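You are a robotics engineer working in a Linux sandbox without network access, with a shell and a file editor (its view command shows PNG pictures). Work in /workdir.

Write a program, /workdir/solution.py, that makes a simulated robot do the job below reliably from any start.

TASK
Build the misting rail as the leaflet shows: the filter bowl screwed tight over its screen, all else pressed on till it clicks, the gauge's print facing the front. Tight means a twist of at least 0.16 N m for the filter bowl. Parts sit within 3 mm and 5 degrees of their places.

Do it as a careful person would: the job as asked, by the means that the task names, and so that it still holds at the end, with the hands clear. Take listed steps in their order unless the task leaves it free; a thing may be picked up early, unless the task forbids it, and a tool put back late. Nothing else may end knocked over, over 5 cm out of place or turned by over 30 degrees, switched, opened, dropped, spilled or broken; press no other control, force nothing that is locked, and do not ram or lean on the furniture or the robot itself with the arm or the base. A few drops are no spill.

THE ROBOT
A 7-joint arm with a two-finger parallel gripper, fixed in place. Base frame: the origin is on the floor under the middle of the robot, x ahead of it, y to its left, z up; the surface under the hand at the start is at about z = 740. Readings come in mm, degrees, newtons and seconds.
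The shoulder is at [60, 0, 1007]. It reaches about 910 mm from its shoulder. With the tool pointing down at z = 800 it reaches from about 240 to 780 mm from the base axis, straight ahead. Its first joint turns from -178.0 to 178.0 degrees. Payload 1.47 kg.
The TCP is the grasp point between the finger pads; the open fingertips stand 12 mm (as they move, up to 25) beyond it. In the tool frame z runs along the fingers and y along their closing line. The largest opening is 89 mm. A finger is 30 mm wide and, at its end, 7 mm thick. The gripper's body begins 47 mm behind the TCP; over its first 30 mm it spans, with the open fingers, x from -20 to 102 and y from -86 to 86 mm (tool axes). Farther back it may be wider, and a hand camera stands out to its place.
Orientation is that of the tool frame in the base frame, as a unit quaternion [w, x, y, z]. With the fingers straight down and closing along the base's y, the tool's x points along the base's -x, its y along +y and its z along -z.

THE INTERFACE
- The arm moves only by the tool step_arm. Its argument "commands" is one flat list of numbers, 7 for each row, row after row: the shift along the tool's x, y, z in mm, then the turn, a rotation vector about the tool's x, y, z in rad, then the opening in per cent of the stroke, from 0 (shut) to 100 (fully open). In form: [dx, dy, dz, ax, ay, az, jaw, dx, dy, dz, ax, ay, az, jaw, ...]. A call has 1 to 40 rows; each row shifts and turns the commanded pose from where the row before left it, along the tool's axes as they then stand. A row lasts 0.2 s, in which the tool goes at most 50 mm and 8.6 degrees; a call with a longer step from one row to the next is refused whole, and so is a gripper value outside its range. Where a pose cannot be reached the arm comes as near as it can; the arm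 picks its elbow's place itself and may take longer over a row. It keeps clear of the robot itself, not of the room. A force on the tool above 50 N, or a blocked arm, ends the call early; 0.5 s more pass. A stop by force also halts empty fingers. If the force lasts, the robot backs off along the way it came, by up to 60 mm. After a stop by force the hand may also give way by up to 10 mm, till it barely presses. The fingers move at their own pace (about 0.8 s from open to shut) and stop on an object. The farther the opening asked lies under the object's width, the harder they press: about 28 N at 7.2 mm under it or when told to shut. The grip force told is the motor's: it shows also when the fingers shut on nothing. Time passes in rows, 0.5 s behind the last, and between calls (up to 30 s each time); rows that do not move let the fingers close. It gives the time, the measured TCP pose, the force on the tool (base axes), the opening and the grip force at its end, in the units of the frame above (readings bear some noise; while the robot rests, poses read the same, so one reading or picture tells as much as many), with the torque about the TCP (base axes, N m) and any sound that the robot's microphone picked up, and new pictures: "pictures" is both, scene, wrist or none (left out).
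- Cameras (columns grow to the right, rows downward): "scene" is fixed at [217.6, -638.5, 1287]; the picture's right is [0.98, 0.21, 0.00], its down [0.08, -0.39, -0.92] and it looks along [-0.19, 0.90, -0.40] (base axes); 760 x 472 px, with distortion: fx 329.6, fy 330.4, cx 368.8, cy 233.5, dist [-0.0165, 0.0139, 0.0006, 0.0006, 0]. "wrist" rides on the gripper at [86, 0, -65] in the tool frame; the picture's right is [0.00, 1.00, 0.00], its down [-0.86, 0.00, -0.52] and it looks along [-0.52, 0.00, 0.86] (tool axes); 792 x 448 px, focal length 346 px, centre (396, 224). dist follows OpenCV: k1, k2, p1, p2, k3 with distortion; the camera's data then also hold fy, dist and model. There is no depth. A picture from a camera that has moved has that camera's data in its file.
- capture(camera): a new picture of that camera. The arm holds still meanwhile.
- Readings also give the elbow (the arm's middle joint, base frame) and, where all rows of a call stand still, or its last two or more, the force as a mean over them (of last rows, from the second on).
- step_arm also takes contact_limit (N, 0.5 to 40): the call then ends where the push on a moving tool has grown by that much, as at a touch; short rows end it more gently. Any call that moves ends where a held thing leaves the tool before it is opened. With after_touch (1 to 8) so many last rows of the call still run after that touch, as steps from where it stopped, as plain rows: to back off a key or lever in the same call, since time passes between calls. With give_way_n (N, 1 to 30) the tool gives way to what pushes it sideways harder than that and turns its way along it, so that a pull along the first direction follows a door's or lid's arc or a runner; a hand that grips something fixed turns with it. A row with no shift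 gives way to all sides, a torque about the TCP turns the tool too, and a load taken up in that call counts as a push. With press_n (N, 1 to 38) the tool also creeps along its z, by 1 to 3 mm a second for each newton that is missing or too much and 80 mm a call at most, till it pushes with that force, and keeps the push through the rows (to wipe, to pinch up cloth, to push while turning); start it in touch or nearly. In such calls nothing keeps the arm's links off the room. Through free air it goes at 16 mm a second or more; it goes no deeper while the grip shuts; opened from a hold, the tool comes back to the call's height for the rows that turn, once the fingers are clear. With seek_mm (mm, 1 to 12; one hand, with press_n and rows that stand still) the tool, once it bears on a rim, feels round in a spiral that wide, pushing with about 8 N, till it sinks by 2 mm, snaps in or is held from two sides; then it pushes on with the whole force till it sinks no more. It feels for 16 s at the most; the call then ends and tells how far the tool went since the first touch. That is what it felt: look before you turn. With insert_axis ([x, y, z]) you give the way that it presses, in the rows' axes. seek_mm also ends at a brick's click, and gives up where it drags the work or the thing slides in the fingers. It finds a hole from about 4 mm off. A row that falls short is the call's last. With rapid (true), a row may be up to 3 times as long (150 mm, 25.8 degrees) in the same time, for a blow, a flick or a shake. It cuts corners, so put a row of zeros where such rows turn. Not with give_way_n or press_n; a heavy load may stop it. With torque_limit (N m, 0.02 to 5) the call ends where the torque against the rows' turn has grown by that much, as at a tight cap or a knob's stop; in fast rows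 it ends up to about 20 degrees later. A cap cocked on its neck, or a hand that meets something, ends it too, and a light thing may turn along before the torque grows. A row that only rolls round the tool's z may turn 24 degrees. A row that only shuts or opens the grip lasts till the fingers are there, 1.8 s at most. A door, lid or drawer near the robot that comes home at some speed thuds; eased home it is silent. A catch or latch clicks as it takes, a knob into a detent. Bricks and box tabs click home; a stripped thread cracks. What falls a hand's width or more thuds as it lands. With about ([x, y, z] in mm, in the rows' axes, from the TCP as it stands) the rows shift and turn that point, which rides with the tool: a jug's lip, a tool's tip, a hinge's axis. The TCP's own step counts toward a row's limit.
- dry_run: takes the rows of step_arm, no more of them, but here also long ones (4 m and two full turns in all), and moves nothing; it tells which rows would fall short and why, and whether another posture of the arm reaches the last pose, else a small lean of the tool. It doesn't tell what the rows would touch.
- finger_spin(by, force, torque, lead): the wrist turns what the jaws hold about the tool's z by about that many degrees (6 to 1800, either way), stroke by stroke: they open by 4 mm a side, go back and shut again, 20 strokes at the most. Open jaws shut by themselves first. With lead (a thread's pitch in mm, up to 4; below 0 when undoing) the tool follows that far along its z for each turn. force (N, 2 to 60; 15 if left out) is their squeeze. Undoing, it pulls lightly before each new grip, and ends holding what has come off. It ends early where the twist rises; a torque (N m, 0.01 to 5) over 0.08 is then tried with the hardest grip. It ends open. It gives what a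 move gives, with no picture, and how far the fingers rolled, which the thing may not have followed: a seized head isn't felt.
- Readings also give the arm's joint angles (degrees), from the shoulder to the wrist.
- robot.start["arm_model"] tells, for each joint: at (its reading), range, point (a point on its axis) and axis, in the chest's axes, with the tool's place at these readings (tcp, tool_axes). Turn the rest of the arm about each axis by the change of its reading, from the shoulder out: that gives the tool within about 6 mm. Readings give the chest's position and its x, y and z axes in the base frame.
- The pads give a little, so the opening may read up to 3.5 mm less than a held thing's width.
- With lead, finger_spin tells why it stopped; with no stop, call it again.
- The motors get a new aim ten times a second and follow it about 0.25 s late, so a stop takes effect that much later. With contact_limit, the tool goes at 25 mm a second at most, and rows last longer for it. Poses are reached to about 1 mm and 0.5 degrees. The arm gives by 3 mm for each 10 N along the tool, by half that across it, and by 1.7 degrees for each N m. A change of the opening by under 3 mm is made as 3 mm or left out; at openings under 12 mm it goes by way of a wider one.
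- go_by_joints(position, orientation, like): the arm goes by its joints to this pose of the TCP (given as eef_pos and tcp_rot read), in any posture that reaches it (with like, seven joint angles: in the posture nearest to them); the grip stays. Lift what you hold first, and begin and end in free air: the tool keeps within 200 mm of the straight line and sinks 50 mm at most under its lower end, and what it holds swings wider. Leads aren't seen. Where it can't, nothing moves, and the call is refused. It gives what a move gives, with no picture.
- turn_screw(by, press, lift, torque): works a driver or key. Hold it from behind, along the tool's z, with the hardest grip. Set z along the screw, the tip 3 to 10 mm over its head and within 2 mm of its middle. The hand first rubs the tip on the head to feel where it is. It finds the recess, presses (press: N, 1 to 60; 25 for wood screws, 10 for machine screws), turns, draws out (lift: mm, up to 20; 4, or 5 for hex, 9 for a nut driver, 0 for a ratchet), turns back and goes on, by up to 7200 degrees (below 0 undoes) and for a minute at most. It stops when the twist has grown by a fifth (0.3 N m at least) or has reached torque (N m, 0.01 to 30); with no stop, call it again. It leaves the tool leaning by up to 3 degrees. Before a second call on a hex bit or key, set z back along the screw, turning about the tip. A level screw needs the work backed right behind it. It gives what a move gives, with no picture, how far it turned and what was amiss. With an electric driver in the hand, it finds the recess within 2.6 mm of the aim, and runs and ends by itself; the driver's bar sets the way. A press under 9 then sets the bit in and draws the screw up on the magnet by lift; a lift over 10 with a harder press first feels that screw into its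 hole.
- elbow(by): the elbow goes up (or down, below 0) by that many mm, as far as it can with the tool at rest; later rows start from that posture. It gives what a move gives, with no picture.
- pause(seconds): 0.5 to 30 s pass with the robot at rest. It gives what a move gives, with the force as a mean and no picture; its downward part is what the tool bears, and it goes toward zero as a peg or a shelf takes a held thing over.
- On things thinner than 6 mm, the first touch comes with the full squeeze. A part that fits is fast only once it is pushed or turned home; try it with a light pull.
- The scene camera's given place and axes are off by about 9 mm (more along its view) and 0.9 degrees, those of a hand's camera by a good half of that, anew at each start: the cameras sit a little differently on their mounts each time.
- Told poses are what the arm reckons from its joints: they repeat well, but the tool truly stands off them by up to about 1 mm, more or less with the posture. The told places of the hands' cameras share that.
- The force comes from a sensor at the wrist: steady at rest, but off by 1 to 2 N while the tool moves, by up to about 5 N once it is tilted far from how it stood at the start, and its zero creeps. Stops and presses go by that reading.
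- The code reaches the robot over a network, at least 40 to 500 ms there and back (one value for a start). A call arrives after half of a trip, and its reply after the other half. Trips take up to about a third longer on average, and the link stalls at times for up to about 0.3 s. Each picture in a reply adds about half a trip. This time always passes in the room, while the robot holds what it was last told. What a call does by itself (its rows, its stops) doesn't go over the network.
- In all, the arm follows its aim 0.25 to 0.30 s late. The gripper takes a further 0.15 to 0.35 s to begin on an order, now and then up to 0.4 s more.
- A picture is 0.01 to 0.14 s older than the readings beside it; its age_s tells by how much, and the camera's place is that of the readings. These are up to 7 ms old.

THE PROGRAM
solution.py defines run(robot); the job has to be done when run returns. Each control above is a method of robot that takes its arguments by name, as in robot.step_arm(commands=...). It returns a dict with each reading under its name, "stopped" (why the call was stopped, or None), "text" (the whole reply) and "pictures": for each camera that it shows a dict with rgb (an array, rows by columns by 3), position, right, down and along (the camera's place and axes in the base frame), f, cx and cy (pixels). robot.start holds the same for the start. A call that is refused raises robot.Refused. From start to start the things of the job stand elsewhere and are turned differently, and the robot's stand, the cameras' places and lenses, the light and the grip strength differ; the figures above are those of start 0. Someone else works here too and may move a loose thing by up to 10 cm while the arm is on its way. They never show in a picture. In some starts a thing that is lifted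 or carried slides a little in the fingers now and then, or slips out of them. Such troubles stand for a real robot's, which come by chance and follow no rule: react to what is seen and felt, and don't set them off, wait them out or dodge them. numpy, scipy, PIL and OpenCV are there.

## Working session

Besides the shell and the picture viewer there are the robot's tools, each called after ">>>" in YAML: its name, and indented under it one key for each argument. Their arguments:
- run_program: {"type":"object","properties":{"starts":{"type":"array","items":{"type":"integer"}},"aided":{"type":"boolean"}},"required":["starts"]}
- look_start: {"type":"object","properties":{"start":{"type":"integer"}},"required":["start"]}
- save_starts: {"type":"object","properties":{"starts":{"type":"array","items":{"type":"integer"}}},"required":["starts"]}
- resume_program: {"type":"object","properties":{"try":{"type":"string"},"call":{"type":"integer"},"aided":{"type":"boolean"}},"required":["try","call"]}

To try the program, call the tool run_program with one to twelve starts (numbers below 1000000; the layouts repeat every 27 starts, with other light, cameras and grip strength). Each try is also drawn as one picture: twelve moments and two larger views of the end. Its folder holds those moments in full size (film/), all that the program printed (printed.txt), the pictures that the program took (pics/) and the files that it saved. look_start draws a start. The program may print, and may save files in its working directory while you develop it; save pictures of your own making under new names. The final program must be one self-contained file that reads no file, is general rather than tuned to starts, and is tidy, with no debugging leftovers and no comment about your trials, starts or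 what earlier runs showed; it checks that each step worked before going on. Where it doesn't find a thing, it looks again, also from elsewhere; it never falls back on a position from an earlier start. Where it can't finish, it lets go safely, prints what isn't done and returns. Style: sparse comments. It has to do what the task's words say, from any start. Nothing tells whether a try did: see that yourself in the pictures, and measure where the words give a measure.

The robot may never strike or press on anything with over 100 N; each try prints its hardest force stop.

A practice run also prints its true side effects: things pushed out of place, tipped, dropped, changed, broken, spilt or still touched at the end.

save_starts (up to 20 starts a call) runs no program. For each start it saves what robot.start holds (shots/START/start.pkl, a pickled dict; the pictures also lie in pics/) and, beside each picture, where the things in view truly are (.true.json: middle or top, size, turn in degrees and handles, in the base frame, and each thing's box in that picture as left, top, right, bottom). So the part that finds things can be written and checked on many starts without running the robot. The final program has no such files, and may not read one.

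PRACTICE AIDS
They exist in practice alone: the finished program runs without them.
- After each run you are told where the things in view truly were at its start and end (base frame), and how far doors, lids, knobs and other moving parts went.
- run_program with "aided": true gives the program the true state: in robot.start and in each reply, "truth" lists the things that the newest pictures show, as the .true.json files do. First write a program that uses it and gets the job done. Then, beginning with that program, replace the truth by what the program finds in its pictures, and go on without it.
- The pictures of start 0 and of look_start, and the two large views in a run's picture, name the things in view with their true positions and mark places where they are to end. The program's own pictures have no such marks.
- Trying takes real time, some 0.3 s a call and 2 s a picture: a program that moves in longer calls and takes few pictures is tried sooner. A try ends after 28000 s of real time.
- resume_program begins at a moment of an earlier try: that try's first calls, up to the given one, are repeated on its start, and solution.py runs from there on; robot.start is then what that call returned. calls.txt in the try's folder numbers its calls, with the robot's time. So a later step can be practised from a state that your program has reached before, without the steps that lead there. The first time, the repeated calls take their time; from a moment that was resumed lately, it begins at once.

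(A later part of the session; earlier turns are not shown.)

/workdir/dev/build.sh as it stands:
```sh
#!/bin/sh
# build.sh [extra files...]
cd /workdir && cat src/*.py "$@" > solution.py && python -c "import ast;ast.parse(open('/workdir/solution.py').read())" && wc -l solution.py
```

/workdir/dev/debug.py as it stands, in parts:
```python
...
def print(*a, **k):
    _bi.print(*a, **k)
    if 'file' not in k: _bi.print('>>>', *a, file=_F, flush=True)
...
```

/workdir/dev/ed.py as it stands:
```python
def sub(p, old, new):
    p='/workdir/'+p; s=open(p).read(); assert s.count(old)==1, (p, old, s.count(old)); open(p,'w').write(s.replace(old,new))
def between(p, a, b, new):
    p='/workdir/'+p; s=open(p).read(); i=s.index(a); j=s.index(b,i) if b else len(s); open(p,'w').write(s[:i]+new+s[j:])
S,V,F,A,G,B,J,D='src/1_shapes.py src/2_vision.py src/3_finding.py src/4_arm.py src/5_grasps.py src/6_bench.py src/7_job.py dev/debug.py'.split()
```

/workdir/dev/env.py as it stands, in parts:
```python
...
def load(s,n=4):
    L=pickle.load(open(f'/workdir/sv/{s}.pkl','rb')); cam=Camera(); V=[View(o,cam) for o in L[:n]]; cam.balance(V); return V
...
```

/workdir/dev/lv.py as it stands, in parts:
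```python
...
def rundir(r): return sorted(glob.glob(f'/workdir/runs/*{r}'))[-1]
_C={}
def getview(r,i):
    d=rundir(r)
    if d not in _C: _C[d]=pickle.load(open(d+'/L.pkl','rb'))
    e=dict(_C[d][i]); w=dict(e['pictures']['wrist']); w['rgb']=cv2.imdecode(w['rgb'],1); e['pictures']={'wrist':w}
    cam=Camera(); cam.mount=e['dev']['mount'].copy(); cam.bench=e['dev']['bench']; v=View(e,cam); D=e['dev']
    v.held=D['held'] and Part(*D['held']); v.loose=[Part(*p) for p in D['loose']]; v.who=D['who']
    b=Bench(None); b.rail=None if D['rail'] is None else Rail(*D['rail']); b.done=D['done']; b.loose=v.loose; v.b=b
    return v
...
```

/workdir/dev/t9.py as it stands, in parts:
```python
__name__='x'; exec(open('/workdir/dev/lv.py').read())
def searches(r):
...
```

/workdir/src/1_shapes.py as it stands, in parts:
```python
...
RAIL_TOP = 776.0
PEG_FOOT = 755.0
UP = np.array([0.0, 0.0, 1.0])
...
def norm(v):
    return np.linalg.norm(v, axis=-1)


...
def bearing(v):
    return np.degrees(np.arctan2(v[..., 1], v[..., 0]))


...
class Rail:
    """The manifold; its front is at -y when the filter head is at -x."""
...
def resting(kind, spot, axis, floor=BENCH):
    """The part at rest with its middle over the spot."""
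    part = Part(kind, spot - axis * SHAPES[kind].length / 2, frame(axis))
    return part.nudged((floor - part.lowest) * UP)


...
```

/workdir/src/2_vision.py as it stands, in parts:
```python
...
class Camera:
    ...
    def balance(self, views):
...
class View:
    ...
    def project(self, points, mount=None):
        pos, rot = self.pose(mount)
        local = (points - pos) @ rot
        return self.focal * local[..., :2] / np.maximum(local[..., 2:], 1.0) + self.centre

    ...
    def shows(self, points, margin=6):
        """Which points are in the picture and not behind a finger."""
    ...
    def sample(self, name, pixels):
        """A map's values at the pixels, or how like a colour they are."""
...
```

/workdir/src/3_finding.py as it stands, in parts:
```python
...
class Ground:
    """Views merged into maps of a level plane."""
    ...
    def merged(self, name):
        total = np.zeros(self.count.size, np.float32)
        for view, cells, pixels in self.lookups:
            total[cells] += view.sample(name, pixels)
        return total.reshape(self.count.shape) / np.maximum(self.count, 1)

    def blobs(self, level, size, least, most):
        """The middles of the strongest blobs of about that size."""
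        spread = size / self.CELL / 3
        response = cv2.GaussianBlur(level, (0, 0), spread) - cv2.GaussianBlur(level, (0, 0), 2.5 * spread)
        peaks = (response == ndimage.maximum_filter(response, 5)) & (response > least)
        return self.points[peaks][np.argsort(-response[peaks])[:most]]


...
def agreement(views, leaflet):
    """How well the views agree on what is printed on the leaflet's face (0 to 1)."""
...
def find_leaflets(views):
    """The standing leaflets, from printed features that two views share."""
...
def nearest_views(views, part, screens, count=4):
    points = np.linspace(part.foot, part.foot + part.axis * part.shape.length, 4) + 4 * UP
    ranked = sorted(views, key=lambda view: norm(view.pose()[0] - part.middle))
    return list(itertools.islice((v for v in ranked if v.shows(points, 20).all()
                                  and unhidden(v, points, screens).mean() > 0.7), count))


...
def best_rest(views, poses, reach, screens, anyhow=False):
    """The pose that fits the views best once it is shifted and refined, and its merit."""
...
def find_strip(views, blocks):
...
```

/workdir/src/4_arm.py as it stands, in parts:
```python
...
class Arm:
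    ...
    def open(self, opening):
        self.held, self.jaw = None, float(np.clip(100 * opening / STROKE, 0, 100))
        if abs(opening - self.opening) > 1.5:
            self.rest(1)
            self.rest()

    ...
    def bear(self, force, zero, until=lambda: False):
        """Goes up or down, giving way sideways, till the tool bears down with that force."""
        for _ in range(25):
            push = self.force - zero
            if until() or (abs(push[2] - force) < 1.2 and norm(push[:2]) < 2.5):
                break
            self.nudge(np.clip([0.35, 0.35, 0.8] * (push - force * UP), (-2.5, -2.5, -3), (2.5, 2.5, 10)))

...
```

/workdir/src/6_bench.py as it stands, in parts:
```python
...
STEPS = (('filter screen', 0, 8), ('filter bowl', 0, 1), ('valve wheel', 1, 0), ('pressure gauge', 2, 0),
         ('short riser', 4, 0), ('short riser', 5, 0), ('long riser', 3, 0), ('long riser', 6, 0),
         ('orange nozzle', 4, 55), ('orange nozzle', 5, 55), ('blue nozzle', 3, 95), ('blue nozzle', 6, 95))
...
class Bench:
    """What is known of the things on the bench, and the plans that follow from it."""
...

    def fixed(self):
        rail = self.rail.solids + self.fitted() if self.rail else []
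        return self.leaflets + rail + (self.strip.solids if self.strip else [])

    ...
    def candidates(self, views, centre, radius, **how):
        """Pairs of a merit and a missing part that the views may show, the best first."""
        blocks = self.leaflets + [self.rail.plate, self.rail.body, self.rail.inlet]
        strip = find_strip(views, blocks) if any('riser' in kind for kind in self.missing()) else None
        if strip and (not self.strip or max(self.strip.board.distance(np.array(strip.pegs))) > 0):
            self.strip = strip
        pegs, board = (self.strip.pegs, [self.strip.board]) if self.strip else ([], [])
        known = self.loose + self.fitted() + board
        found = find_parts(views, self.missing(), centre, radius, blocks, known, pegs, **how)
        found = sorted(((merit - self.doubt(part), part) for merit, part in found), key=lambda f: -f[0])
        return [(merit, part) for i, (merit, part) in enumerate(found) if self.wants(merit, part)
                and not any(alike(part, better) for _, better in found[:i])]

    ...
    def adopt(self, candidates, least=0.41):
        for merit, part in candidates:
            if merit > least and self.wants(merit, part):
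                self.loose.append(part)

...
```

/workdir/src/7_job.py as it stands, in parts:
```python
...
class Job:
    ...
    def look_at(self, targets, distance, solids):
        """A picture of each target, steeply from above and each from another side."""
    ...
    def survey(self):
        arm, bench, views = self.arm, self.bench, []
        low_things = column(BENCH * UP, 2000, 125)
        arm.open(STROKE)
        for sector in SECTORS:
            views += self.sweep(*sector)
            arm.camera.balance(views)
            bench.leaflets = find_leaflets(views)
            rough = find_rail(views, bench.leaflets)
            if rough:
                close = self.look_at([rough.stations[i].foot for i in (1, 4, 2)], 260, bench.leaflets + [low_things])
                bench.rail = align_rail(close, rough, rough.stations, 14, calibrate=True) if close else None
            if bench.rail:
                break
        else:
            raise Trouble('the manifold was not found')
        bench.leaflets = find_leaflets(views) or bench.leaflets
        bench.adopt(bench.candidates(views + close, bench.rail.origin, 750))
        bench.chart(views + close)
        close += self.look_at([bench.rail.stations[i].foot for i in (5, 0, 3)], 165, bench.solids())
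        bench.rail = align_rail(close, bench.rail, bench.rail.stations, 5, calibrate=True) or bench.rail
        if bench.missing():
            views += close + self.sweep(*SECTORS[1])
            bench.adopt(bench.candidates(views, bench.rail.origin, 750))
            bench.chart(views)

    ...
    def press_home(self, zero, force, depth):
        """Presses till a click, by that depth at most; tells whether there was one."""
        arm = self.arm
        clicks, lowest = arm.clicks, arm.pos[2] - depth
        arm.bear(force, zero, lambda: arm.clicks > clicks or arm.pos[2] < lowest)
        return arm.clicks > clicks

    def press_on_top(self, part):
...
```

```bash
cd /workdir && cat > /tmp/t.py <<'E'
import sys; sys.argv=['x']; __name__='x'
exec(open('/workdir/dev/lv.py').read())
r='046_start208'; getview(r,0); L=_C[rundir(r)]
print([(i,e['dev']['who'][-2]) for i,e in enumerate(L[:34])])
V=[getview(r,i) for i in range(16)]; cam=getview(r,20).camera
for v in V: v.camera=cam
lf=find_leaflets(V[:13]); print([(b.origin,bearing(b.rot[:,0]),b.high,round(agreement(V[:13],b),2)) for b in lf[::2]])
for p in getview(r,33).loose: print(p.kind,p.foot)
b=Bench(None); b.leaflets=lf; b.rail=getview(r,20).b.rail
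for m,p in b.candidates(V,b.rail.origin,750): print(round(m,2),p.kind,p.foot)
print(b.strip.pegs)
for peg in b.strip.pegs:
  for k in ('short riser','long riser'):
    q=resting(k,peg,UP,PEG_FOOT); sc=lf+[b.rail.plate,b.rail.body,b.rail.inlet,b.strip.board]; nv=nearest_views(V,q,sc); m,p=best_rest(nv,[q],12,sc); print(k,[V.index(v) for v in nv],round(m,2),p and p.foot)
E
python /tmp/t.py; python dev/lv.py 046_start208 f 2 3 4 5 6 7
```

```text
[(0, 'sweep'), (1, 'sweep'), (2, 'sweep'), (3, 'sweep'), (4, 'sweep'), (5, 'sweep'), (6, 'sweep'), (7, 'sweep'), (8, 'sweep'), (9, 'sweep'), (10, 'sweep'), (11, 'sweep'), (12, 'sweep'), (13, 'look_at'), (14, 'look_at'), (15, 'look_at'), (16, 'look_at'), (17, 'look_at'), (18, 'look_at'), (19, 'sweep'), (20, 'sweep'), (21, 'sweep'), (22, 'sweep'), (23, 'sweep'), (24, 'sweep'), (25, 'sweep'), (26, 'sweep'), (27, 'sweep'), (28, 'sweep'), (29, 'sweep'), (30, 'sweep'), (31, 'sweep'), (32, 'sweep'), (33, 'confirm')]
[(array([323.67, 538.95, 740.  ]), np.float64(-43.12934171850181), array([221.98,  12.  , 300.  ]), np.float32(0.88)), (array([1126.  ,    2.56,  740.  ]), np.float64(-46.531387397583025), array([272.49,  12.  , 300.  ]), np.float32(0.84)), (array([ -83.82, 1091.95,  740.  ]), np.float64(-44.75361953878186), array([250.26,  12.  , 300.  ]), np.float32(0.97))]
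pressure gauge [112.23 573.47 740.  ]
valve wheel [ 81.13 796.82 740.  ]
filter screen [ 56.57 645.24 740.  ]
short riser [126.5  458.15 755.  ]
long riser [161.16 431.55 755.  ]
blue nozzle [290.62 402.74 750.  ]
orange nozzle [355.67 330.06 750.  ]
orange nozzle [113.94 404.27 750.  ]
blue nozzle [155.79 303.03 750.  ]
filter bowl [164.21 789.82 740.  ]
short riser [230.83 377.81 755.  ]
0.8 pressure gauge [112.41 573.89 740.  ]
0.76 valve wheel [ 81.63 797.18 740.  ]
0.71 filter screen [ 56.66 645.91 740.  ]
0.71 short riser [126.39 458.18 755.  ]
0.67 long riser [127.33 459.03 755.  ]
0.65 long riser [161.41 431.85 755.  ]
0.64 blue nozzle [290.47 402.32 750.  ]
0.63 orange nozzle [355.6 329.8 750. ]
0.6 blue nozzle [155.98 302.35 750.  ]
0.6 orange nozzle [114.14 402.98 750.  ]
0.57 filter bowl [164.44 790.82 740.  ]
0.57 short riser [231.15 377.51 755.  ]
0.55 short riser [162.92 426.61 755.  ]
0.54 short riser [195.96 404.5  755.  ]
0.41 filter bowl [112.51 573.97 740.  ]
0.39 pressure gauge [160.   783.43 740.  ]
0.35 filter bowl [539.47 398.75 759.3 ]
0.28 filter screen [104.78 569.08 740.  ]
0.28 long riser [191.17 410.3  755.  ]
0.28 filter bowl [817.57 507.99 759.3 ]
0.28 pressure gauge [ 62.3  638.42 740.  ]
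0.27 filter bowl [ 65.41 641.65 759.3 ]
0.25 filter screen [157.71 782.72 740.  ]
0.24 filter screen [537.63 405.8  740.  ]
0.23 long riser [229.86 376.66 755.  ]
0.17 pressure gauge [826.36 504.7  740.  ]
0.14 valve wheel [667.45 536.23 740.  ]
0.13 filter screen [820.1  505.76 740.  ]
[array([231.57, 377.64, 740.  ]), array([197.11, 405.  , 740.  ]), array([162.65, 432.36, 740.  ]), array([128.2 , 459.73, 740.  ])]
short riser [13, 3, 2] 0.57 [231.15 377.51 755.  ]
long riser [3, 2] 0.23 [229.86 376.66 755.  ]
short riser [3, 2] 0.54 [195.96 404.5  755.  ]
long riser [3] 0.28 [191.17 410.3  755.  ]
short riser [3] 0.55 [162.92 426.61 755.  ]
long riser [3] 0.65 [161.41 431.85 755.  ]
short riser [3] 0.71 [126.39 458.18 755.  ]
long riser [3] 0.67 [127.33 459.03 755.  ]
```

View /workdir/pics/m.png

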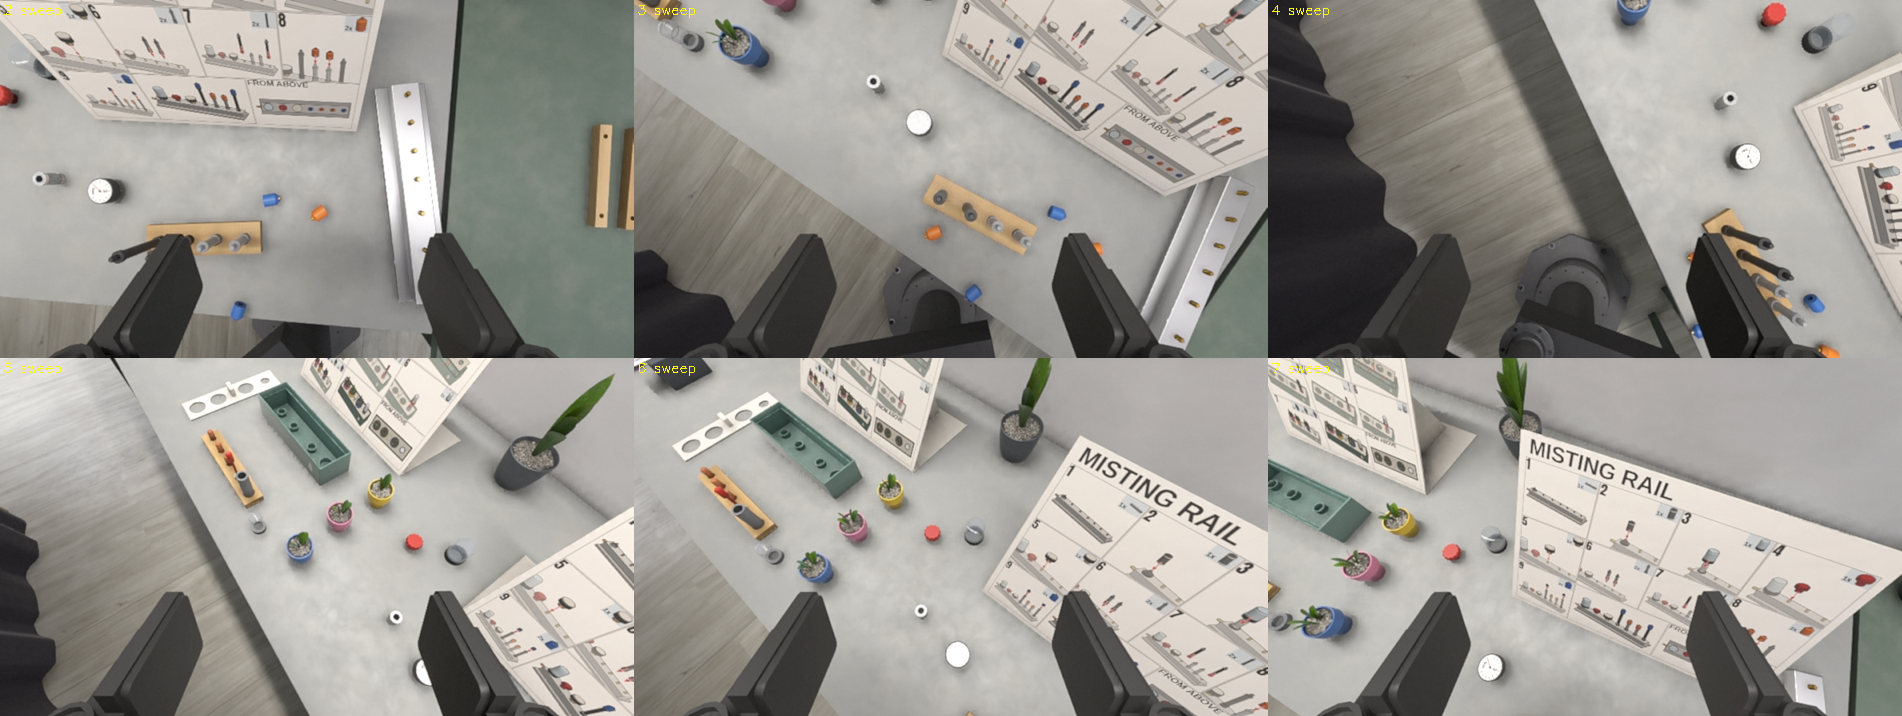

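```bash
cd /workdir && cat > /tmp/e.py <<'E'
exec(open('/workdir/dev/ed.py').read())
sub(J,"""        bench.leaflets = find_leaflets(views) or bench.leaflets
        bench.adopt(""","""        bench.leaflets = find_leaflets(views) or bench.leaflets
        if strip := find_strip(views, bench.blocks()):
            close += self.look_at(np.array(strip.pegs[::3]) + 50 * UP, 290, bench.leaflets + [low_things])
        bench.adopt(""")
sub(B,"""    def fixed(self):""","""    def blocks(self):
        return self.leaflets + [self.rail.plate, self.rail.body, self.rail.inlet]

    def fixed(self):""")
sub(B,"""        blocks = self.leaflets + [self.rail.plate, self.rail.body, self.rail.inlet]
        strip = find_strip(views, blocks) if""","""        strip = find_strip(views, self.blocks()) if""")
sub(B,"centre, radius, blocks, known, pegs, **how)","centre, radius, self.blocks(), known, pegs, **how)")
sub(J,"""        \"\"\"Presses till a click, by that depth at most; tells whether there was one.\"\"\"
        arm = self.arm
        clicks, lowest = arm.clicks, arm.pos[2] - depth
        arm.bear(force, zero, lambda: arm.clicks > clicks or arm.pos[2] < lowest)
        return arm.clicks > clicks
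""","""        \"\"\"Presses till a click, by that depth at most, and then a little on; tells whether there was one.\"\"\"
        arm = self.arm
        clicks, lowest = arm.clicks, arm.pos[2] - depth
        arm.bear(force, zero, lambda: arm.clicks > clicks or arm.pos[2] < lowest)
        if arm.clicks > clicks:
            lowest = arm.pos[2] - 3
            arm.bear(16, zero, lambda: (arm.force - zero)[2] > 15 or arm.pos[2] < lowest)
        return arm.clicks > clicks
""")
E
python /tmp/e.py; dev/build.sh dev/debug.py; grep -n ">>> Setback" -B3 -A3 runs/047_start219/log.txt | grep -v "refusal" | cut -c1-200 | head -24
```

```text
2276 solution.py
25-[271] screw_tight  -> True 816.6 
26-[271] plan (valve wheel@[ 83.6 533.7 740. ] valve wheel@[271.1 619.7 776. ] ()) -> (hold(0,w32,c1.3) . . None)  
27-[279] sight  -> (0.27 valve wheel@[ 83.9 533.8 740. ]) #24 
28:>>> Setback: the valve wheel is not where it was seen.
29-[314] examine (valve wheel@[ 83.7 533.9 740. ] 0.66) -> (0.57 valve wheel@[ 83.7 533.7 740. ]) #30 3s
30-[314] adopt  -> None [] 
31-[314] plan (valve wheel@[ 83.7 533.7 740. ] valve wheel@[271.1 619.7 776. ] ()) -> (hold(0,w32,c1.3) . . None)  
32-[325] sight  -> (0.26 valve wheel@[ 83.8 533.8 740. ]) #31 
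33:>>> Setback: the valve wheel is not where it was seen.
34-[361] examine (valve wheel@[ 83.5 533.9 740. ] 0.60) -> (0.54 valve wheel@[ 83.9 533.7 740. ]) #37 3s
35-[361] adopt  -> None [] 
36-[361] plan (valve wheel@[ 83.9 533.7 740. ] valve wheel@[271.1 619.7 776. ] ()) -> (hold(0,w32,c1.3) . . None)  
--
88-[578]   shut 16.0
89-[582]    ! None the held thing left the tool; the commanded pose is now the measured one
90-[582]   LOST long riser from [178.4 446.2 906.9] at [174.9 584.9 929.9] ['run', 'build', 'next_step', 'fit', 'carry', 'travel', 'swing'] p_force: 21.0 | joint angles: [78.1, 26.2, 0.8, 88.0, 0.0, 6
91:>>> Setback: the long riser left the fingers.
92-[631] examine (long riser@[179.  547.5 740. ] 0.78) -> (0.79 long riser@[179.2 547.6 740. ]) #54 3s
93-[631] adopt  -> None [] 
94-[631] plan (long riser@[179.2 547.6 740. ] long riser@[166.1 618.4 776. ] ()) -> (hold(0,w16,c1.9) . . None)  
```

>>> run_program:
  starts: [235,220,221,222,223,224,225]

```text
start 235: the program ran to its end; ended at 1063 s after 543 calls; force stops 0; side effects: none; picture: runs/049_start235/film.png
truly, at the start (base frame, mm): mist manifold middle [473.0, 256.0, 768.0], turned 56.0 degrees; filter screen middle [56.0, 647.0, 757.0], turned -62.0 degrees; filter bowl middle [164.0, 792.0, 767.0], turned -41.0 degrees; valve wheel middle [81.0, 798.0, 753.0], turned -42.0 degrees; pressure gauge middle [112.0, 575.0, 755.0], turned -130.0 degrees; long riser middle [127.0, 460.0, 808.0], turned -38.0 degrees; blue nozzle middle [301.0, 397.0, 750.0], turned -30.0 degrees; short riser middle [231.0, 378.0, 788.0], turned -38.0 degrees; orange nozzle middle [100.0, 401.0, 750.0], turned -167.0 degrees; short riser middle [196.0, 405.0, 788.0], turned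 -38.0 degrees; orange nozzle middle [341.0, 332.0, 750.0], turned 176.0 degrees; long riser middle [161.0, 433.0, 808.0], turned -38.0 degrees; blue nozzle middle [144.0, 296.0, 750.0], turned -150.0 degrees; misting rail leaflet middle [386.0, 607.0, 873.0], turned -43.0 degrees; peg strip middle [179.0, 419.0, 753.0], turned -38.0 degrees
truly, at the end (base frame, mm): mist manifold middle [472.0, 256.0, 768.0], turned 56.0 degrees; filter screen middle [398.0, 147.0, 801.0], turned -126.0 degrees; filter bowl middle [399.0, 147.0, 804.0], turned -169.0 degrees; valve wheel middle [429.0, 193.0, 789.0], turned 135.0 degrees; pressure gauge middle [460.0, 238.0, 791.0], turned 49.0 degrees; long riser middle [558.0, 384.0, 830.0], turned -102.0 degrees; blue nozzle middle [488.0, 280.0, 885.0], turned 126.0 degrees; short riser middle [511.0, 315.0, 810.0], turned -79.0 degrees; orange nozzle middle [535.0, 349.0, 845.0], turned -44.0 degrees; short riser middle [535.0, 349.0, 810.0], turned -144.0 degrees; orange nozzle middle [511.0, 315.0, 845.0], turned 152.0 degrees; long riser middle [488.0, 280.0, 830.0], turned -91.0 degrees; blue nozzle middle [558.0, 384.0, 885.0], turned -54.0 degrees
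Setback: the filter screen is not where it was seen.
The misting rail is built.

start 220: the program ran to its end; ended at 108 s after 55 calls; force stops 0; side effects: none; picture: runs/049_start220/film.png
truly, at the start (base frame, mm): mist manifold middle [469.0, 287.0, 768.0], turned 134.0 degrees; filter screen middle [227.0, 351.0, 757.0], turned -110.0 degrees; filter bowl middle [433.0, 543.0, 767.0], turned -83.0 degrees; valve wheel middle [250.0, 547.0, 753.0], turned 166.0 degrees; pressure gauge middle [223.0, 271.0, 755.0], turned -104.0 degrees; long riser middle [362.0, 196.0, 808.0], turned -29.0 degrees; blue nozzle middle [617.0, 276.0, 750.0], turned -27.0 degrees; short riser middle [477.0, 131.0, 788.0], turned -29.0 degrees; orange nozzle middle [594.0, 52.0, 750.0], turned -14.0 degrees; short riser middle [438.0, 153.0, 788.0], turned -29.0 degrees; orange nozzle middle [332.0, 139.0, 750.0], turned -16.0 degrees; long riser middle [400.0, 174.0, 808.0], turned -29.0 degrees; blue nozzle middle [539.0, 85.0, 750.0], turned -153.0 degrees; peg strip middle [419.0, 164.0, 753.0], turned -29.0 degrees
truly, at the end (base frame, mm): mist manifold middle [469.0, 287.0, 768.0], turned 134.0 degrees; filter screen middle [227.0, 351.0, 757.0], turned -110.0 degrees; filter bowl middle [433.0, 543.0, 767.0], turned -83.0 degrees; valve wheel middle [250.0, 547.0, 753.0], turned 166.0 degrees; pressure gauge middle [223.0, 271.0, 755.0], turned -104.0 degrees; long riser middle [362.0, 196.0, 808.0], turned -29.0 degrees; blue nozzle middle [617.0, 276.0, 750.0], turned -27.0 degrees; short riser middle [477.0, 131.0, 788.0], turned -29.0 degrees; orange nozzle middle [594.0, 52.0, 750.0], turned -14.0 degrees; short riser middle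 [438.0, 153.0, 788.0], turned -29.0 degrees; orange nozzle middle [332.0, 139.0, 750.0], turned -16.0 degrees; long riser middle [400.0, 174.0, 808.0], turned -29.0 degrees; blue nozzle middle [539.0, 85.0, 750.0], turned -153.0 degrees
Setback: the manifold was not found.
Not fitted: filter screen, filter bowl, valve wheel, pressure gauge, short riser, short riser, long riser, long riser, orange nozzle, orange nozzle, blue nozzle, blue nozzle

start 221: the program ran to its end; ended at 959 s after 561 calls; force stops 0; side effects: none; picture: runs/049_start221/film.png
truly, at the start (base frame, mm): mist manifold middle [724.0, 224.0, 768.0], turned 90.0 degrees; filter screen middle [688.0, 568.0, 757.0], turned -126.0 degrees; filter bowl middle [662.0, 472.0, 759.0], turned 44.0 degrees; valve wheel middle [519.0, 428.0, 753.0], turned -18.0 degrees; pressure gauge middle [586.0, 357.0, 755.0], turned 36.0 degrees; long riser middle [525.0, 269.0, 808.0], turned -104.0 degrees; blue nozzle middle [616.0, 264.0, 750.0], turned -83.0 degrees; short riser middle [492.0, 141.0, 788.0], turned -104.0 degrees; orange nozzle middle [553.0, 19.0, 750.0], turned 113.0 degrees; short riser middle [503.0, 183.0, 788.0], turned -104.0 degrees; orange nozzle middle [620.0, 195.0, 750.0], turned 22.0 degrees; long riser middle [514.0, 226.0, 808.0], turned -104.0 degrees; blue nozzle middle [438.0, 12.0, 750.0], turned -14.0 degrees; peg strip middle [509.0, 205.0, 753.0], turned -104.0 degrees
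truly, at the end (base frame, mm): mist manifold middle [724.0, 224.0, 768.0], turned 90.0 degrees; filter screen middle [722.0, 92.0, 801.0], turned -166.0 degrees; filter bowl middle [723.0, 92.0, 804.0], turned -80.0 degrees; valve wheel middle [723.0, 147.0, 789.0], turned -38.0 degrees; pressure gauge middle [724.0, 202.0, 791.0], turned 89.0 degrees; long riser middle [724.0, 252.0, 830.0], turned -4.0 degrees; blue nozzle middle [724.0, 252.0, 885.0], turned -163.0 degrees; short riser middle [724.0, 294.0, 810.0], turned -14.0 degrees; orange nozzle middle [724.0, 336.0, 845.0], turned 170.0 degrees; short riser middle [724.0, 336.0, 810.0], turned -84.0 degrees; orange nozzle middle [724.0, 294.0, 845.0], turned -134.0 degrees; long riser middle [724.0, 378.0, 830.0], turned -16.0 degrees; blue nozzle middle [724.0, 378.0, 885.0], turned 150.0 degrees
The misting rail is built.

start 222: the program ran to its end; ended at 970 s after 547 calls; force stops 0; side effects: none; picture: runs/049_start222/film.png
truly, at the start (base frame, mm): mist manifold middle [659.0, 234.0, 768.0], turned -93.0 degrees; filter screen middle [568.0, 485.0, 757.0], turned -139.0 degrees; filter bowl middle [658.0, 497.0, 759.0], turned 10.0 degrees; valve wheel middle [550.0, 160.0, 753.0], turned -105.0 degrees; pressure gauge middle [492.0, 424.0, 755.0], turned -136.0 degrees; long riser middle [458.0, 281.0, 808.0], turned -90.0 degrees; blue nozzle middle [573.0, -16.0, 750.0], turned 76.0 degrees; short riser middle [458.0, 149.0, 788.0], turned -90.0 degrees; orange nozzle middle [525.0, 73.0, 750.0], turned 60.0 degrees; short riser middle [458.0, 193.0, 788.0], turned -90.0 degrees; orange nozzle middle [437.0, -43.0, 750.0], turned -174.0 degrees; long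 riser middle [458.0, 237.0, 808.0], turned -90.0 degrees; blue nozzle middle [478.0, 58.0, 750.0], turned 155.0 degrees; peg strip middle [458.0, 215.0, 753.0], turned -90.0 degrees; pale slat middle [623.0, -345.0, 747.0], turned 1.0 degrees; pale slat middle [623.0, -395.0, 747.0], turned -1.0 degrees
truly, at the end (base frame, mm): mist manifold middle [651.0, 229.0, 768.0], turned -93.0 degrees; filter screen middle [657.0, 361.0, 801.0], turned -153.0 degrees; filter bowl middle [658.0, 361.0, 804.0], turned -52.0 degrees; valve wheel middle [655.0, 306.0, 789.0], turned -57.0 degrees; pressure gauge middle [652.0, 251.0, 791.0], turned -93.0 degrees; long riser middle [649.0, 201.0, 830.0], turned -103.0 degrees; blue nozzle middle [649.0, 201.0, 885.0], turned 128.0 degrees; short riser middle [647.0, 159.0, 810.0], turned -94.0 degrees; orange nozzle middle [647.0, 159.0, 845.0], turned -163.0 degrees; short riser middle [645.0, 118.0, 810.0], turned -113.0 degrees; orange nozzle middle [645.0, 118.0, 845.0], turned -94.0 degrees; long riser middle [643.0, 76.0, 830.0], turned -114.0 degrees; blue nozzle middle [643.0, 76.0, 885.0], turned -83.0 degrees
The misting rail is built.

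start 223: the program ran to its end; ended at 1083 s after 520 calls; force stops 0; side effects: none; picture: runs/049_start223/film.png
truly, at the start (base frame, mm): mist manifold middle [707.0, 145.0, 768.0], turned 87.0 degrees; filter screen middle [539.0, 467.0, 757.0], turned 24.0 degrees; filter bowl middle [724.0, 391.0, 759.0], turned 137.0 degrees; valve wheel middle [607.0, 248.0, 753.0], turned -103.0 degrees; pressure gauge middle [482.0, 376.0, 755.0], turned 90.0 degrees; long riser middle [478.0, 286.0, 808.0], turned -97.0 degrees; blue nozzle middle [566.0, 151.0, 750.0], turned 101.0 degrees; short riser middle [463.0, 155.0, 788.0], turned -97.0 degrees; orange nozzle middle [492.0, -22.0, 750.0], turned -45.0 degrees; short riser middle [468.0, 199.0, 788.0], turned -97.0 degrees; orange nozzle middle [535.0, 91.0, 750.0], turned 24.0 degrees; long riser middle [473.0, 242.0, 808.0], turned -97.0 degrees; blue nozzle middle [549.0, -68.0, 750.0], turned -137.0 degrees; peg strip middle [471.0, 220.0, 753.0], turned -97.0 degrees
truly, at the end (base frame, mm): mist manifold middle [707.0, 145.0, 768.0], turned 87.0 degrees; filter screen middle [700.0, 13.0, 801.0], turned -26.0 degrees; filter bowl middle [701.0, 13.0, 804.0], turned -53.0 degrees; valve wheel middle [703.0, 68.0, 789.0], turned -135.0 degrees; pressure gauge middle [706.0, 123.0, 791.0], turned 88.0 degrees; long riser middle [708.0, 173.0, 830.0], turned -121.0 degrees; blue nozzle middle [708.0, 173.0, 885.0], turned -162.0 degrees; short riser middle [710.0, 215.0, 810.0], turned -101.0 degrees; orange nozzle middle [712.0, 257.0, 845.0], turned 167.0 degrees; short riser middle [712.0, 257.0, 810.0], turned -79.0 degrees; orange nozzle middle [710.0, 215.0, 845.0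], turned -173.0 degrees; long riser middle [714.0, 299.0, 830.0], turned -98.0 degrees; blue nozzle middle [714.0, 299.0, 885.0], turned -152.0 degrees
The misting rail is built.

start 224: the program ran to its end; ended at 935 s after 540 calls; force stops 0; side effects: none; picture: runs/049_start224/film.png
truly, at the start (base frame, mm): mist manifold middle [271.0, 536.0, 768.0], turned 177.0 degrees; filter screen middle [-46.0, 526.0, 757.0], turned -94.0 degrees; filter bowl middle [-9.0, 656.0, 759.0], turned 101.0 degrees; valve wheel middle [87.0, 637.0, 753.0], turned 78.0 degrees; pressure gauge middle [-12.0, 388.0, 755.0], turned 14.0 degrees; long riser middle [179.0, 371.0, 808.0], turned -4.0 degrees; blue nozzle middle [482.0, 433.0, 750.0], turned -97.0 degrees; short riser middle [311.0, 362.0, 788.0], turned -4.0 degrees; orange nozzle middle [524.0, 617.0, 750.0], turned -156.0 degrees; short riser middle [267.0, 365.0, 788.0], turned -4.0 degrees; orange nozzle middle [469.0, 374.0, 750.0], turned 78.0 degrees; long riser middle [223.0, 368.0, 808.0], turned -4.0 degrees; blue nozzle middle [544.0, 478.0, 750.0], turned -108.0 degrees; blue seedling pot middle [-210.0, 428.0, 787.0], turned 99.0 degrees; pink seedling pot middle [-225.0, 528.0, 787.0], turned 81.0 degrees; yellow seedling pot middle [-225.0, 628.0, 787.0], turned 90.0 degrees
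truly, at the end (base frame, mm): mist manifold middle [271.0, 535.0, 768.0], turned 176.0 degrees; filter screen middle [402.0, 527.0, 801.0], turned -138.0 degrees; filter bowl middle [403.0, 527.0, 804.0], turned -125.0 degrees; valve wheel middle [348.0, 530.0, 789.0], turned 54.0 degrees; pressure gauge middle [293.0, 534.0, 791.0], turned 176.0 degrees; long riser middle [118.0, 545.0, 830.0], turned 12.0 degrees; blue nozzle middle [118.0, 545.0, 885.0], turned -173.0 degrees; short riser middle [202.0, 540.0, 810.0], turned 13.0 degrees; orange nozzle middle [160.0, 543.0, 845.0], turned -151.0 degrees; short riser middle [160.0, 543.0, 810.0], turned -18.0 degrees; orange nozzle middle [202.0, 540.0, 845.0], turned -104.0 degrees; long riser middle [243.0, 537.0, 830.0], turned 3.0 degrees; blue nozzle middle [243.0, 537.0, 885.0], turned -14.0 degrees
The misting rail is built.

start 225: the program ran to its end; ended at 1042 s after 580 calls; force stops 0; side effects: none; picture: runs/049_start225/film.png
truly, at the start (base frame, mm): mist manifold middle [719.0, 123.0, 768.0], turned 116.0 degrees; filter screen middle [559.0, 482.0, 757.0], turned -60.0 degrees; filter bowl middle [775.0, 439.0, 759.0], turned -172.0 degrees; valve wheel middle [700.0, 507.0, 753.0], turned -13.0 degrees; pressure gauge middle [645.0, 378.0, 755.0], turned 58.0 degrees; long riser middle [530.0, 282.0, 808.0], turned -84.0 degrees; blue nozzle middle [495.0, -42.0, 750.0], turned -141.0 degrees; short riser middle [544.0, 151.0, 788.0], turned -84.0 degrees; orange nozzle middle [571.0, -48.0, 750.0], turned -15.0 degrees; short riser middle [540.0, 195.0, 788.0], turned -84.0 degrees; orange nozzle middle [629.0, -132.0, 750.0], turned -161.0 degrees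; long riser middle [535.0, 238.0, 808.0], turned -84.0 degrees; blue nozzle middle [509.0, -96.0, 750.0], turned -120.0 degrees; peg strip middle [537.0, 217.0, 753.0], turned -84.0 degrees
truly, at the end (base frame, mm): mist manifold middle [698.0, 123.0, 768.0], turned 116.0 degrees; filter screen middle [754.0, 4.0, 801.0], turned -111.0 degrees; filter bowl middle [755.0, 4.0, 804.0], turned -64.0 degrees; valve wheel middle [731.0, 54.0, 789.0], turned -117.0 degrees; pressure gauge middle [707.0, 103.0, 791.0], turned 116.0 degrees; long riser middle [631.0, 262.0, 830.0], turned -87.0 degrees; blue nozzle middle [686.0, 148.0, 885.0], turned -164.0 degrees; short riser middle [667.0, 186.0, 810.0], turned -88.0 degrees; orange nozzle middle [667.0, 186.0, 845.0], turned -164.0 degrees; short riser middle [649.0, 224.0, 810.0], turned -98.0 degrees; orange nozzle middle [649.0, 224.0, 845.0], turned 92.0 degrees; long riser middle [686.0, 148.0, 830.0], turned -98.0 degrees; blue nozzle middle [631.0, 262.0, 885.0], turned 112.0 degrees
The misting rail is built.
```

```bash
cd /workdir && grep -n "dial" -A1 runs/049_start235/log.txt | cut -c1-170; awk '/dial/{f++} f==2' runs/049_start235/log.txt | head -12 | cut -c1-170; grep -h "dial" runs/04[4679]*/log.txt | awk 'NR%2==0' | awk '{gsub(/\)/,"",$5); printf "%.1f ", $3-$5}'; echo; python dev/lv.py 049_start220 f 1 2 3 13 14 15
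```

```text
52:[512]   dial -130.0 (was -0.0)
53-[512] plan (pressure gauge@[113.1 575.4 740. ] pressure gauge@[460.9 238.3 776. ] ()) -> (hold(0,w40,c0.8) . . None)  
0.0 -0.5 -21.5 42.0 126.0 -21.5 136.5 -130.5 -0.5 0.0 -0.5 0.0 0.0 0.0 3.0 0.0 -0.5 0.0 0.0 0.5 0.0 0.0 0.0 0.5 
```

View /workdir/pics/m.png

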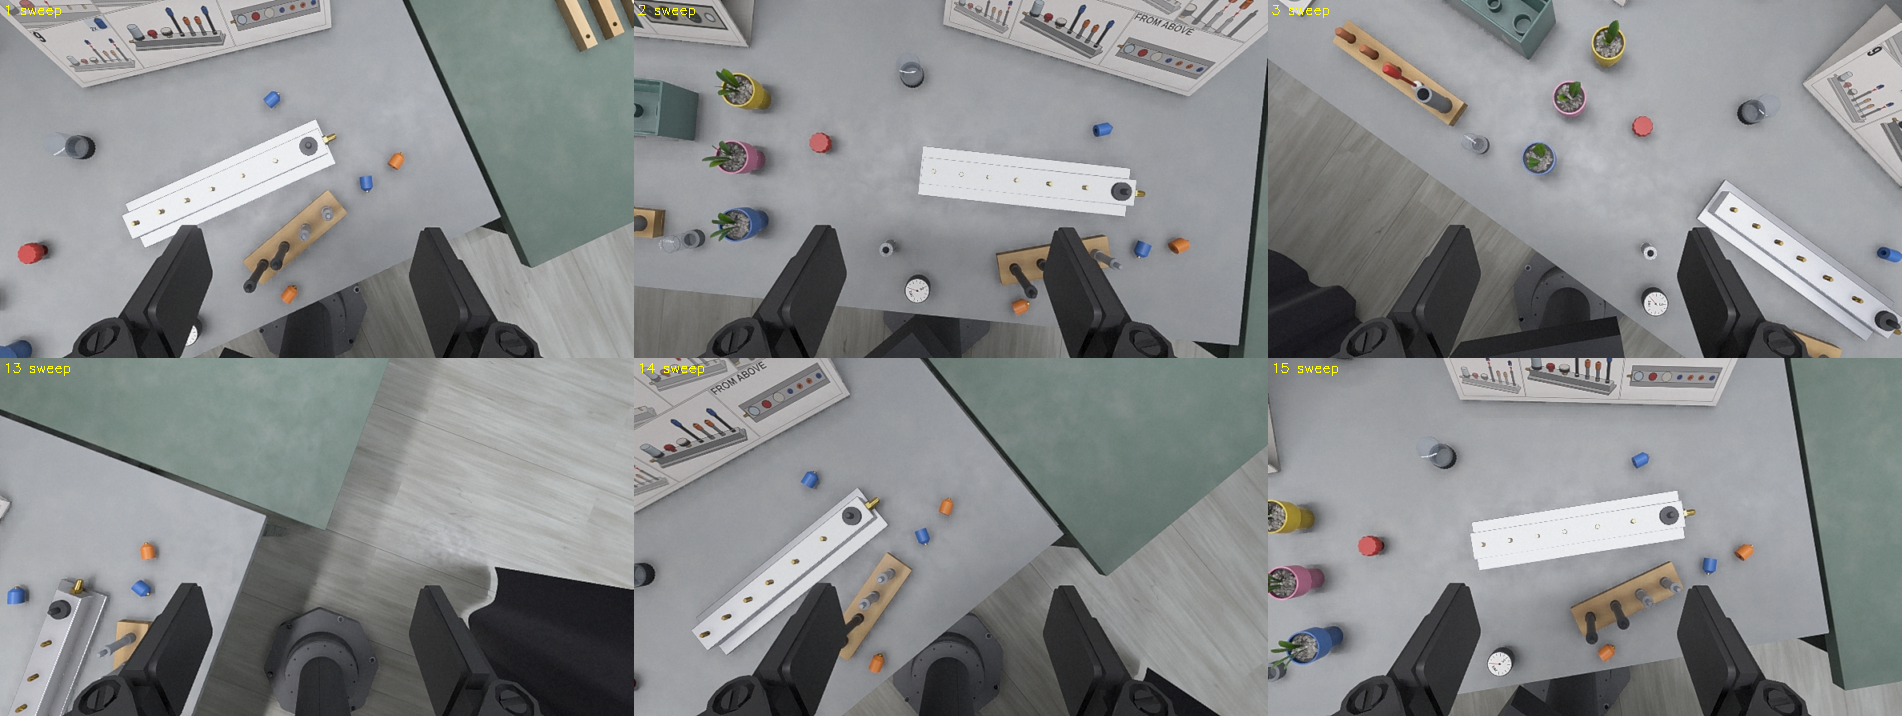

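```bash
cd /workdir && sed -n 52,70p runs/049_start235/log.txt | cut -c1-170; cat > /tmp/t.py <<'E'
import sys; sys.argv=['x']; __name__='x'
exec(open('/workdir/dev/lv.py').read())
r='049_start220'; getview(r,0); L=_C[rundir(r)]
V=[getview(r,i) for i in range(13)]; cam=V[0].camera
for v in V: v.camera=cam
cam.balance(V); print(cam.bench)
lf=find_leaflets(V)
g=Ground(V,RAIL_TOP+7,lf); B=g.blobs(g.merged('odd')*g.merged('dark'),26,0.01,60)
t=Rail(469+3.2*np.cos(np.radians(134)),287+3.2*np.sin(np.radians(134)),134); h=t.stations[0].foot
print(h,[(i,b) for i,b in enumerate(B) if norm(b-h)<25],len(B))
for v in V:
    if v.shows(h+7*UP): print(v.sample('tone',v.project(h+[[8,0,7],[0,8,7],[-8,0,7]])).mean(0),v.sample('dark',v.project(h+[8,0,7])),v.sample('odd',v.project(h+[8,0,7])),[ (round(float(v.sample('speck',v.project(s.foot+7*UP))),2) if v.shows(s.foot) else None) for s in t.stations[1:]])
E
python /tmp/t.py; python dev/lv.py 049_start235 c 34 35 36 37 38 39 | tail -1
```

```text
[512]   dial -130.0 (was -0.0)
[512] plan (pressure gauge@[113.1 575.4 740. ] pressure gauge@[460.9 238.3 776. ] ()) -> (hold(0,w40,c0.8) . . None)  
[520] sight  -> (0.48 pressure gauge@[113.2 575.8 740. ]) #40 
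[532]   shut 39.9
[540]   held #41 n1 m0.66 dmid(tool) [0.8 0.4 6.8] tip 0.7
[544]   held #42 n2 m0.66 dmid(tool) [0.7 0.3 6.8] tip 0.7
[547] sight_support  -> ([-0.1  0.1  0. ] .)  
[555]   feel True left [0.2 0.2 7.6] F [-0.6  0.1  0.7]
[558]   bear 5: moved [ 0.   0.  -0.1] F [-0.3  0.1  4.2] 3s
[558]   press from depth allowance 6.0
[563]    ! snap None
[563]   bear 30: moved [-0.3  0.  -2.4] F [-3.1 -2.2 20.2] 5s
[563]   bear 16: moved [0. 0. 0.] F [-3.1 -2.2 20.2] 0s
[572]   LANDED pressure gauge lean 1 err x 0.1 y -0.1 z -1.1
[572]   bear 0.5: moved [0. 0. 0.] F [-0.6  0.1  0.5] 0s
[577] plan (short riser@[231.2 378.3 755. ] short riser@[512.  314.8 776. ] ()) -> (hold(0,w16,c1.9) . . None)  
[587] sight  -> (0.62 short riser@[231.2 378.1 755. ]) #43 
[598]   shut 15.9
[605]   held #44 n1 m0.56 dmid(tool) [-0.8 -0.3 -0.7] tip -0.0
[150. 152. 156.]
[560.63 192.12 776.  ] [(31, array([564., 195., 783.]))] 60
[-0.23  0.    0.03] 0.9990957 1.0 [0.24, 0.0, 0.0, 0.0, None, None]
[-0.32  0.01  0.04] 0.49290028 0.73095703 [0.35, 0.6, 0.42, 0.43, 0.55, 1.0]
[-0.38  0.01  0.04] 0.044218615 0.6225586 [0.45, 1.0, 0.46, 0.07, 0.0, 0.19]
[-0.26 -0.01  0.02] 0.23146422 0.7939453 [0.0, 0.0, None, None, None, None]
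[-0.25  0.01  0.02] 0.7501466 1.0 [0.0, None, None, None, None, None]
[-0.09  0.01  0.02] 0.7354449 1.0 [None, None, None, None, None, None]
```

```bash
cd /workdir && python dev/lv.py 049_start235 c 38 39 40 41 42 43 | tail -1
```

```text
(no output)
```

View /workdir/pics/m.png

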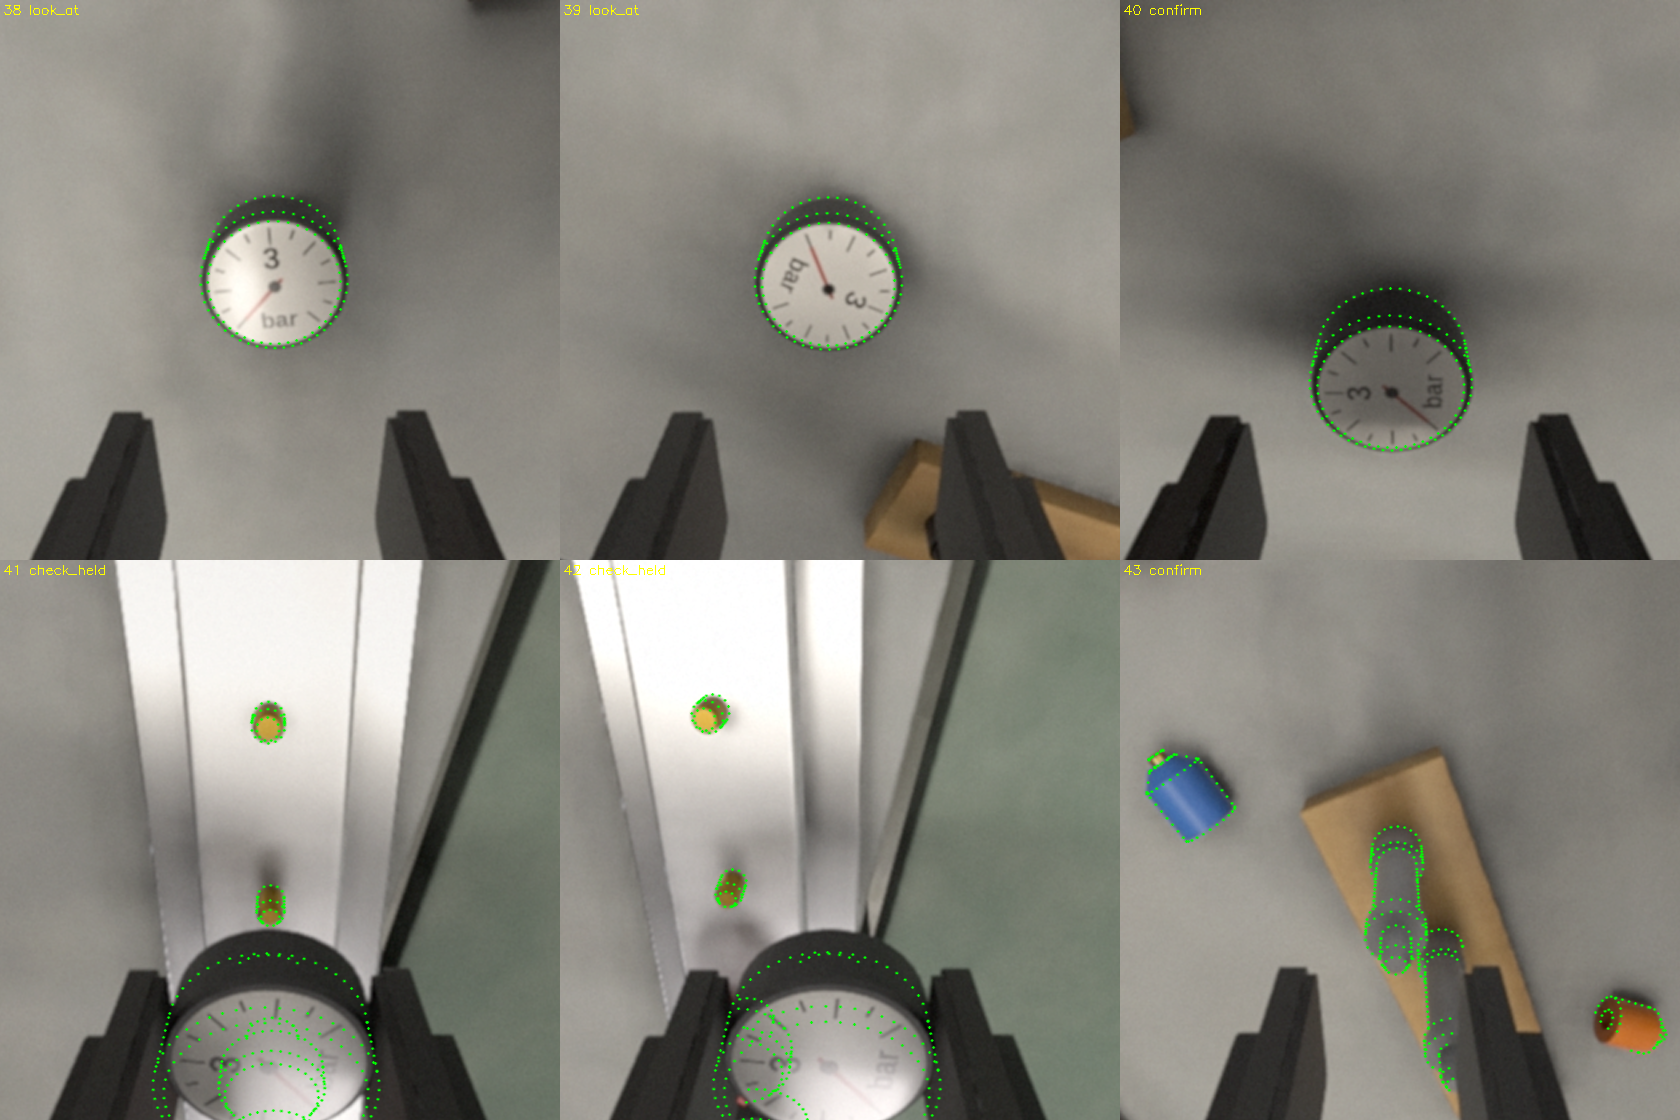

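```bash
cd /workdir && cat > /tmp/g.py <<'E'
import sys; sys.argv=['x']; __name__='x'
exec(open('/workdir/dev/lv.py').read())
out=[]
for d in sorted(glob.glob('/workdir/runs/0[2-4]*/L.pkl')):
    r=d.split('/')[-2]
    if int(r[:3])<27: continue
    try: getview(r,0)
    except Exception as e: continue
    L=_C[rundir(r)]
    for i,e in enumerate(L):
        h=e['dev']['held']
        if h and h[0]=='pressure gauge' and 'sight_support' in ' '.join(e['dev']['who']):
            out.append((r,i,{k:v for k,v in e.items()}))
    _C.clear()
pickle.dump(out,open('/tmp/gh.pkl','wb')); print(len(out))
sv=[]
for d in sorted(glob.glob('/workdir/runs/0[2-4]*/L.pkl')):
    r=d.split('/')[-2]
    if int(r[:3])<25: continue
    try: L=pickle.load(open(d,'rb'))
    except Exception: continue
    if len(L)>22 and all(e['dev']['who'][-2]=='sweep' for e in L[:13]):
        rail=next((e['dev']['rail'] for e in L if e['dev']['rail'] is not None),None)
        if r=='049_start220': rail=np.array([466.8,289.3,134])
        s=int(r.split('start')[1])
        if rail is not None: pickle.dump((L[:13],rail),open(f'/tmp/sv_{s}.pkl','wb'))
E
python /tmp/g.py; ls /tmp/sv_* | wc -l; df -h /workdir | tail -1
```

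```text
93
60
/dev/vda        252G   13G   69G  16% /
```

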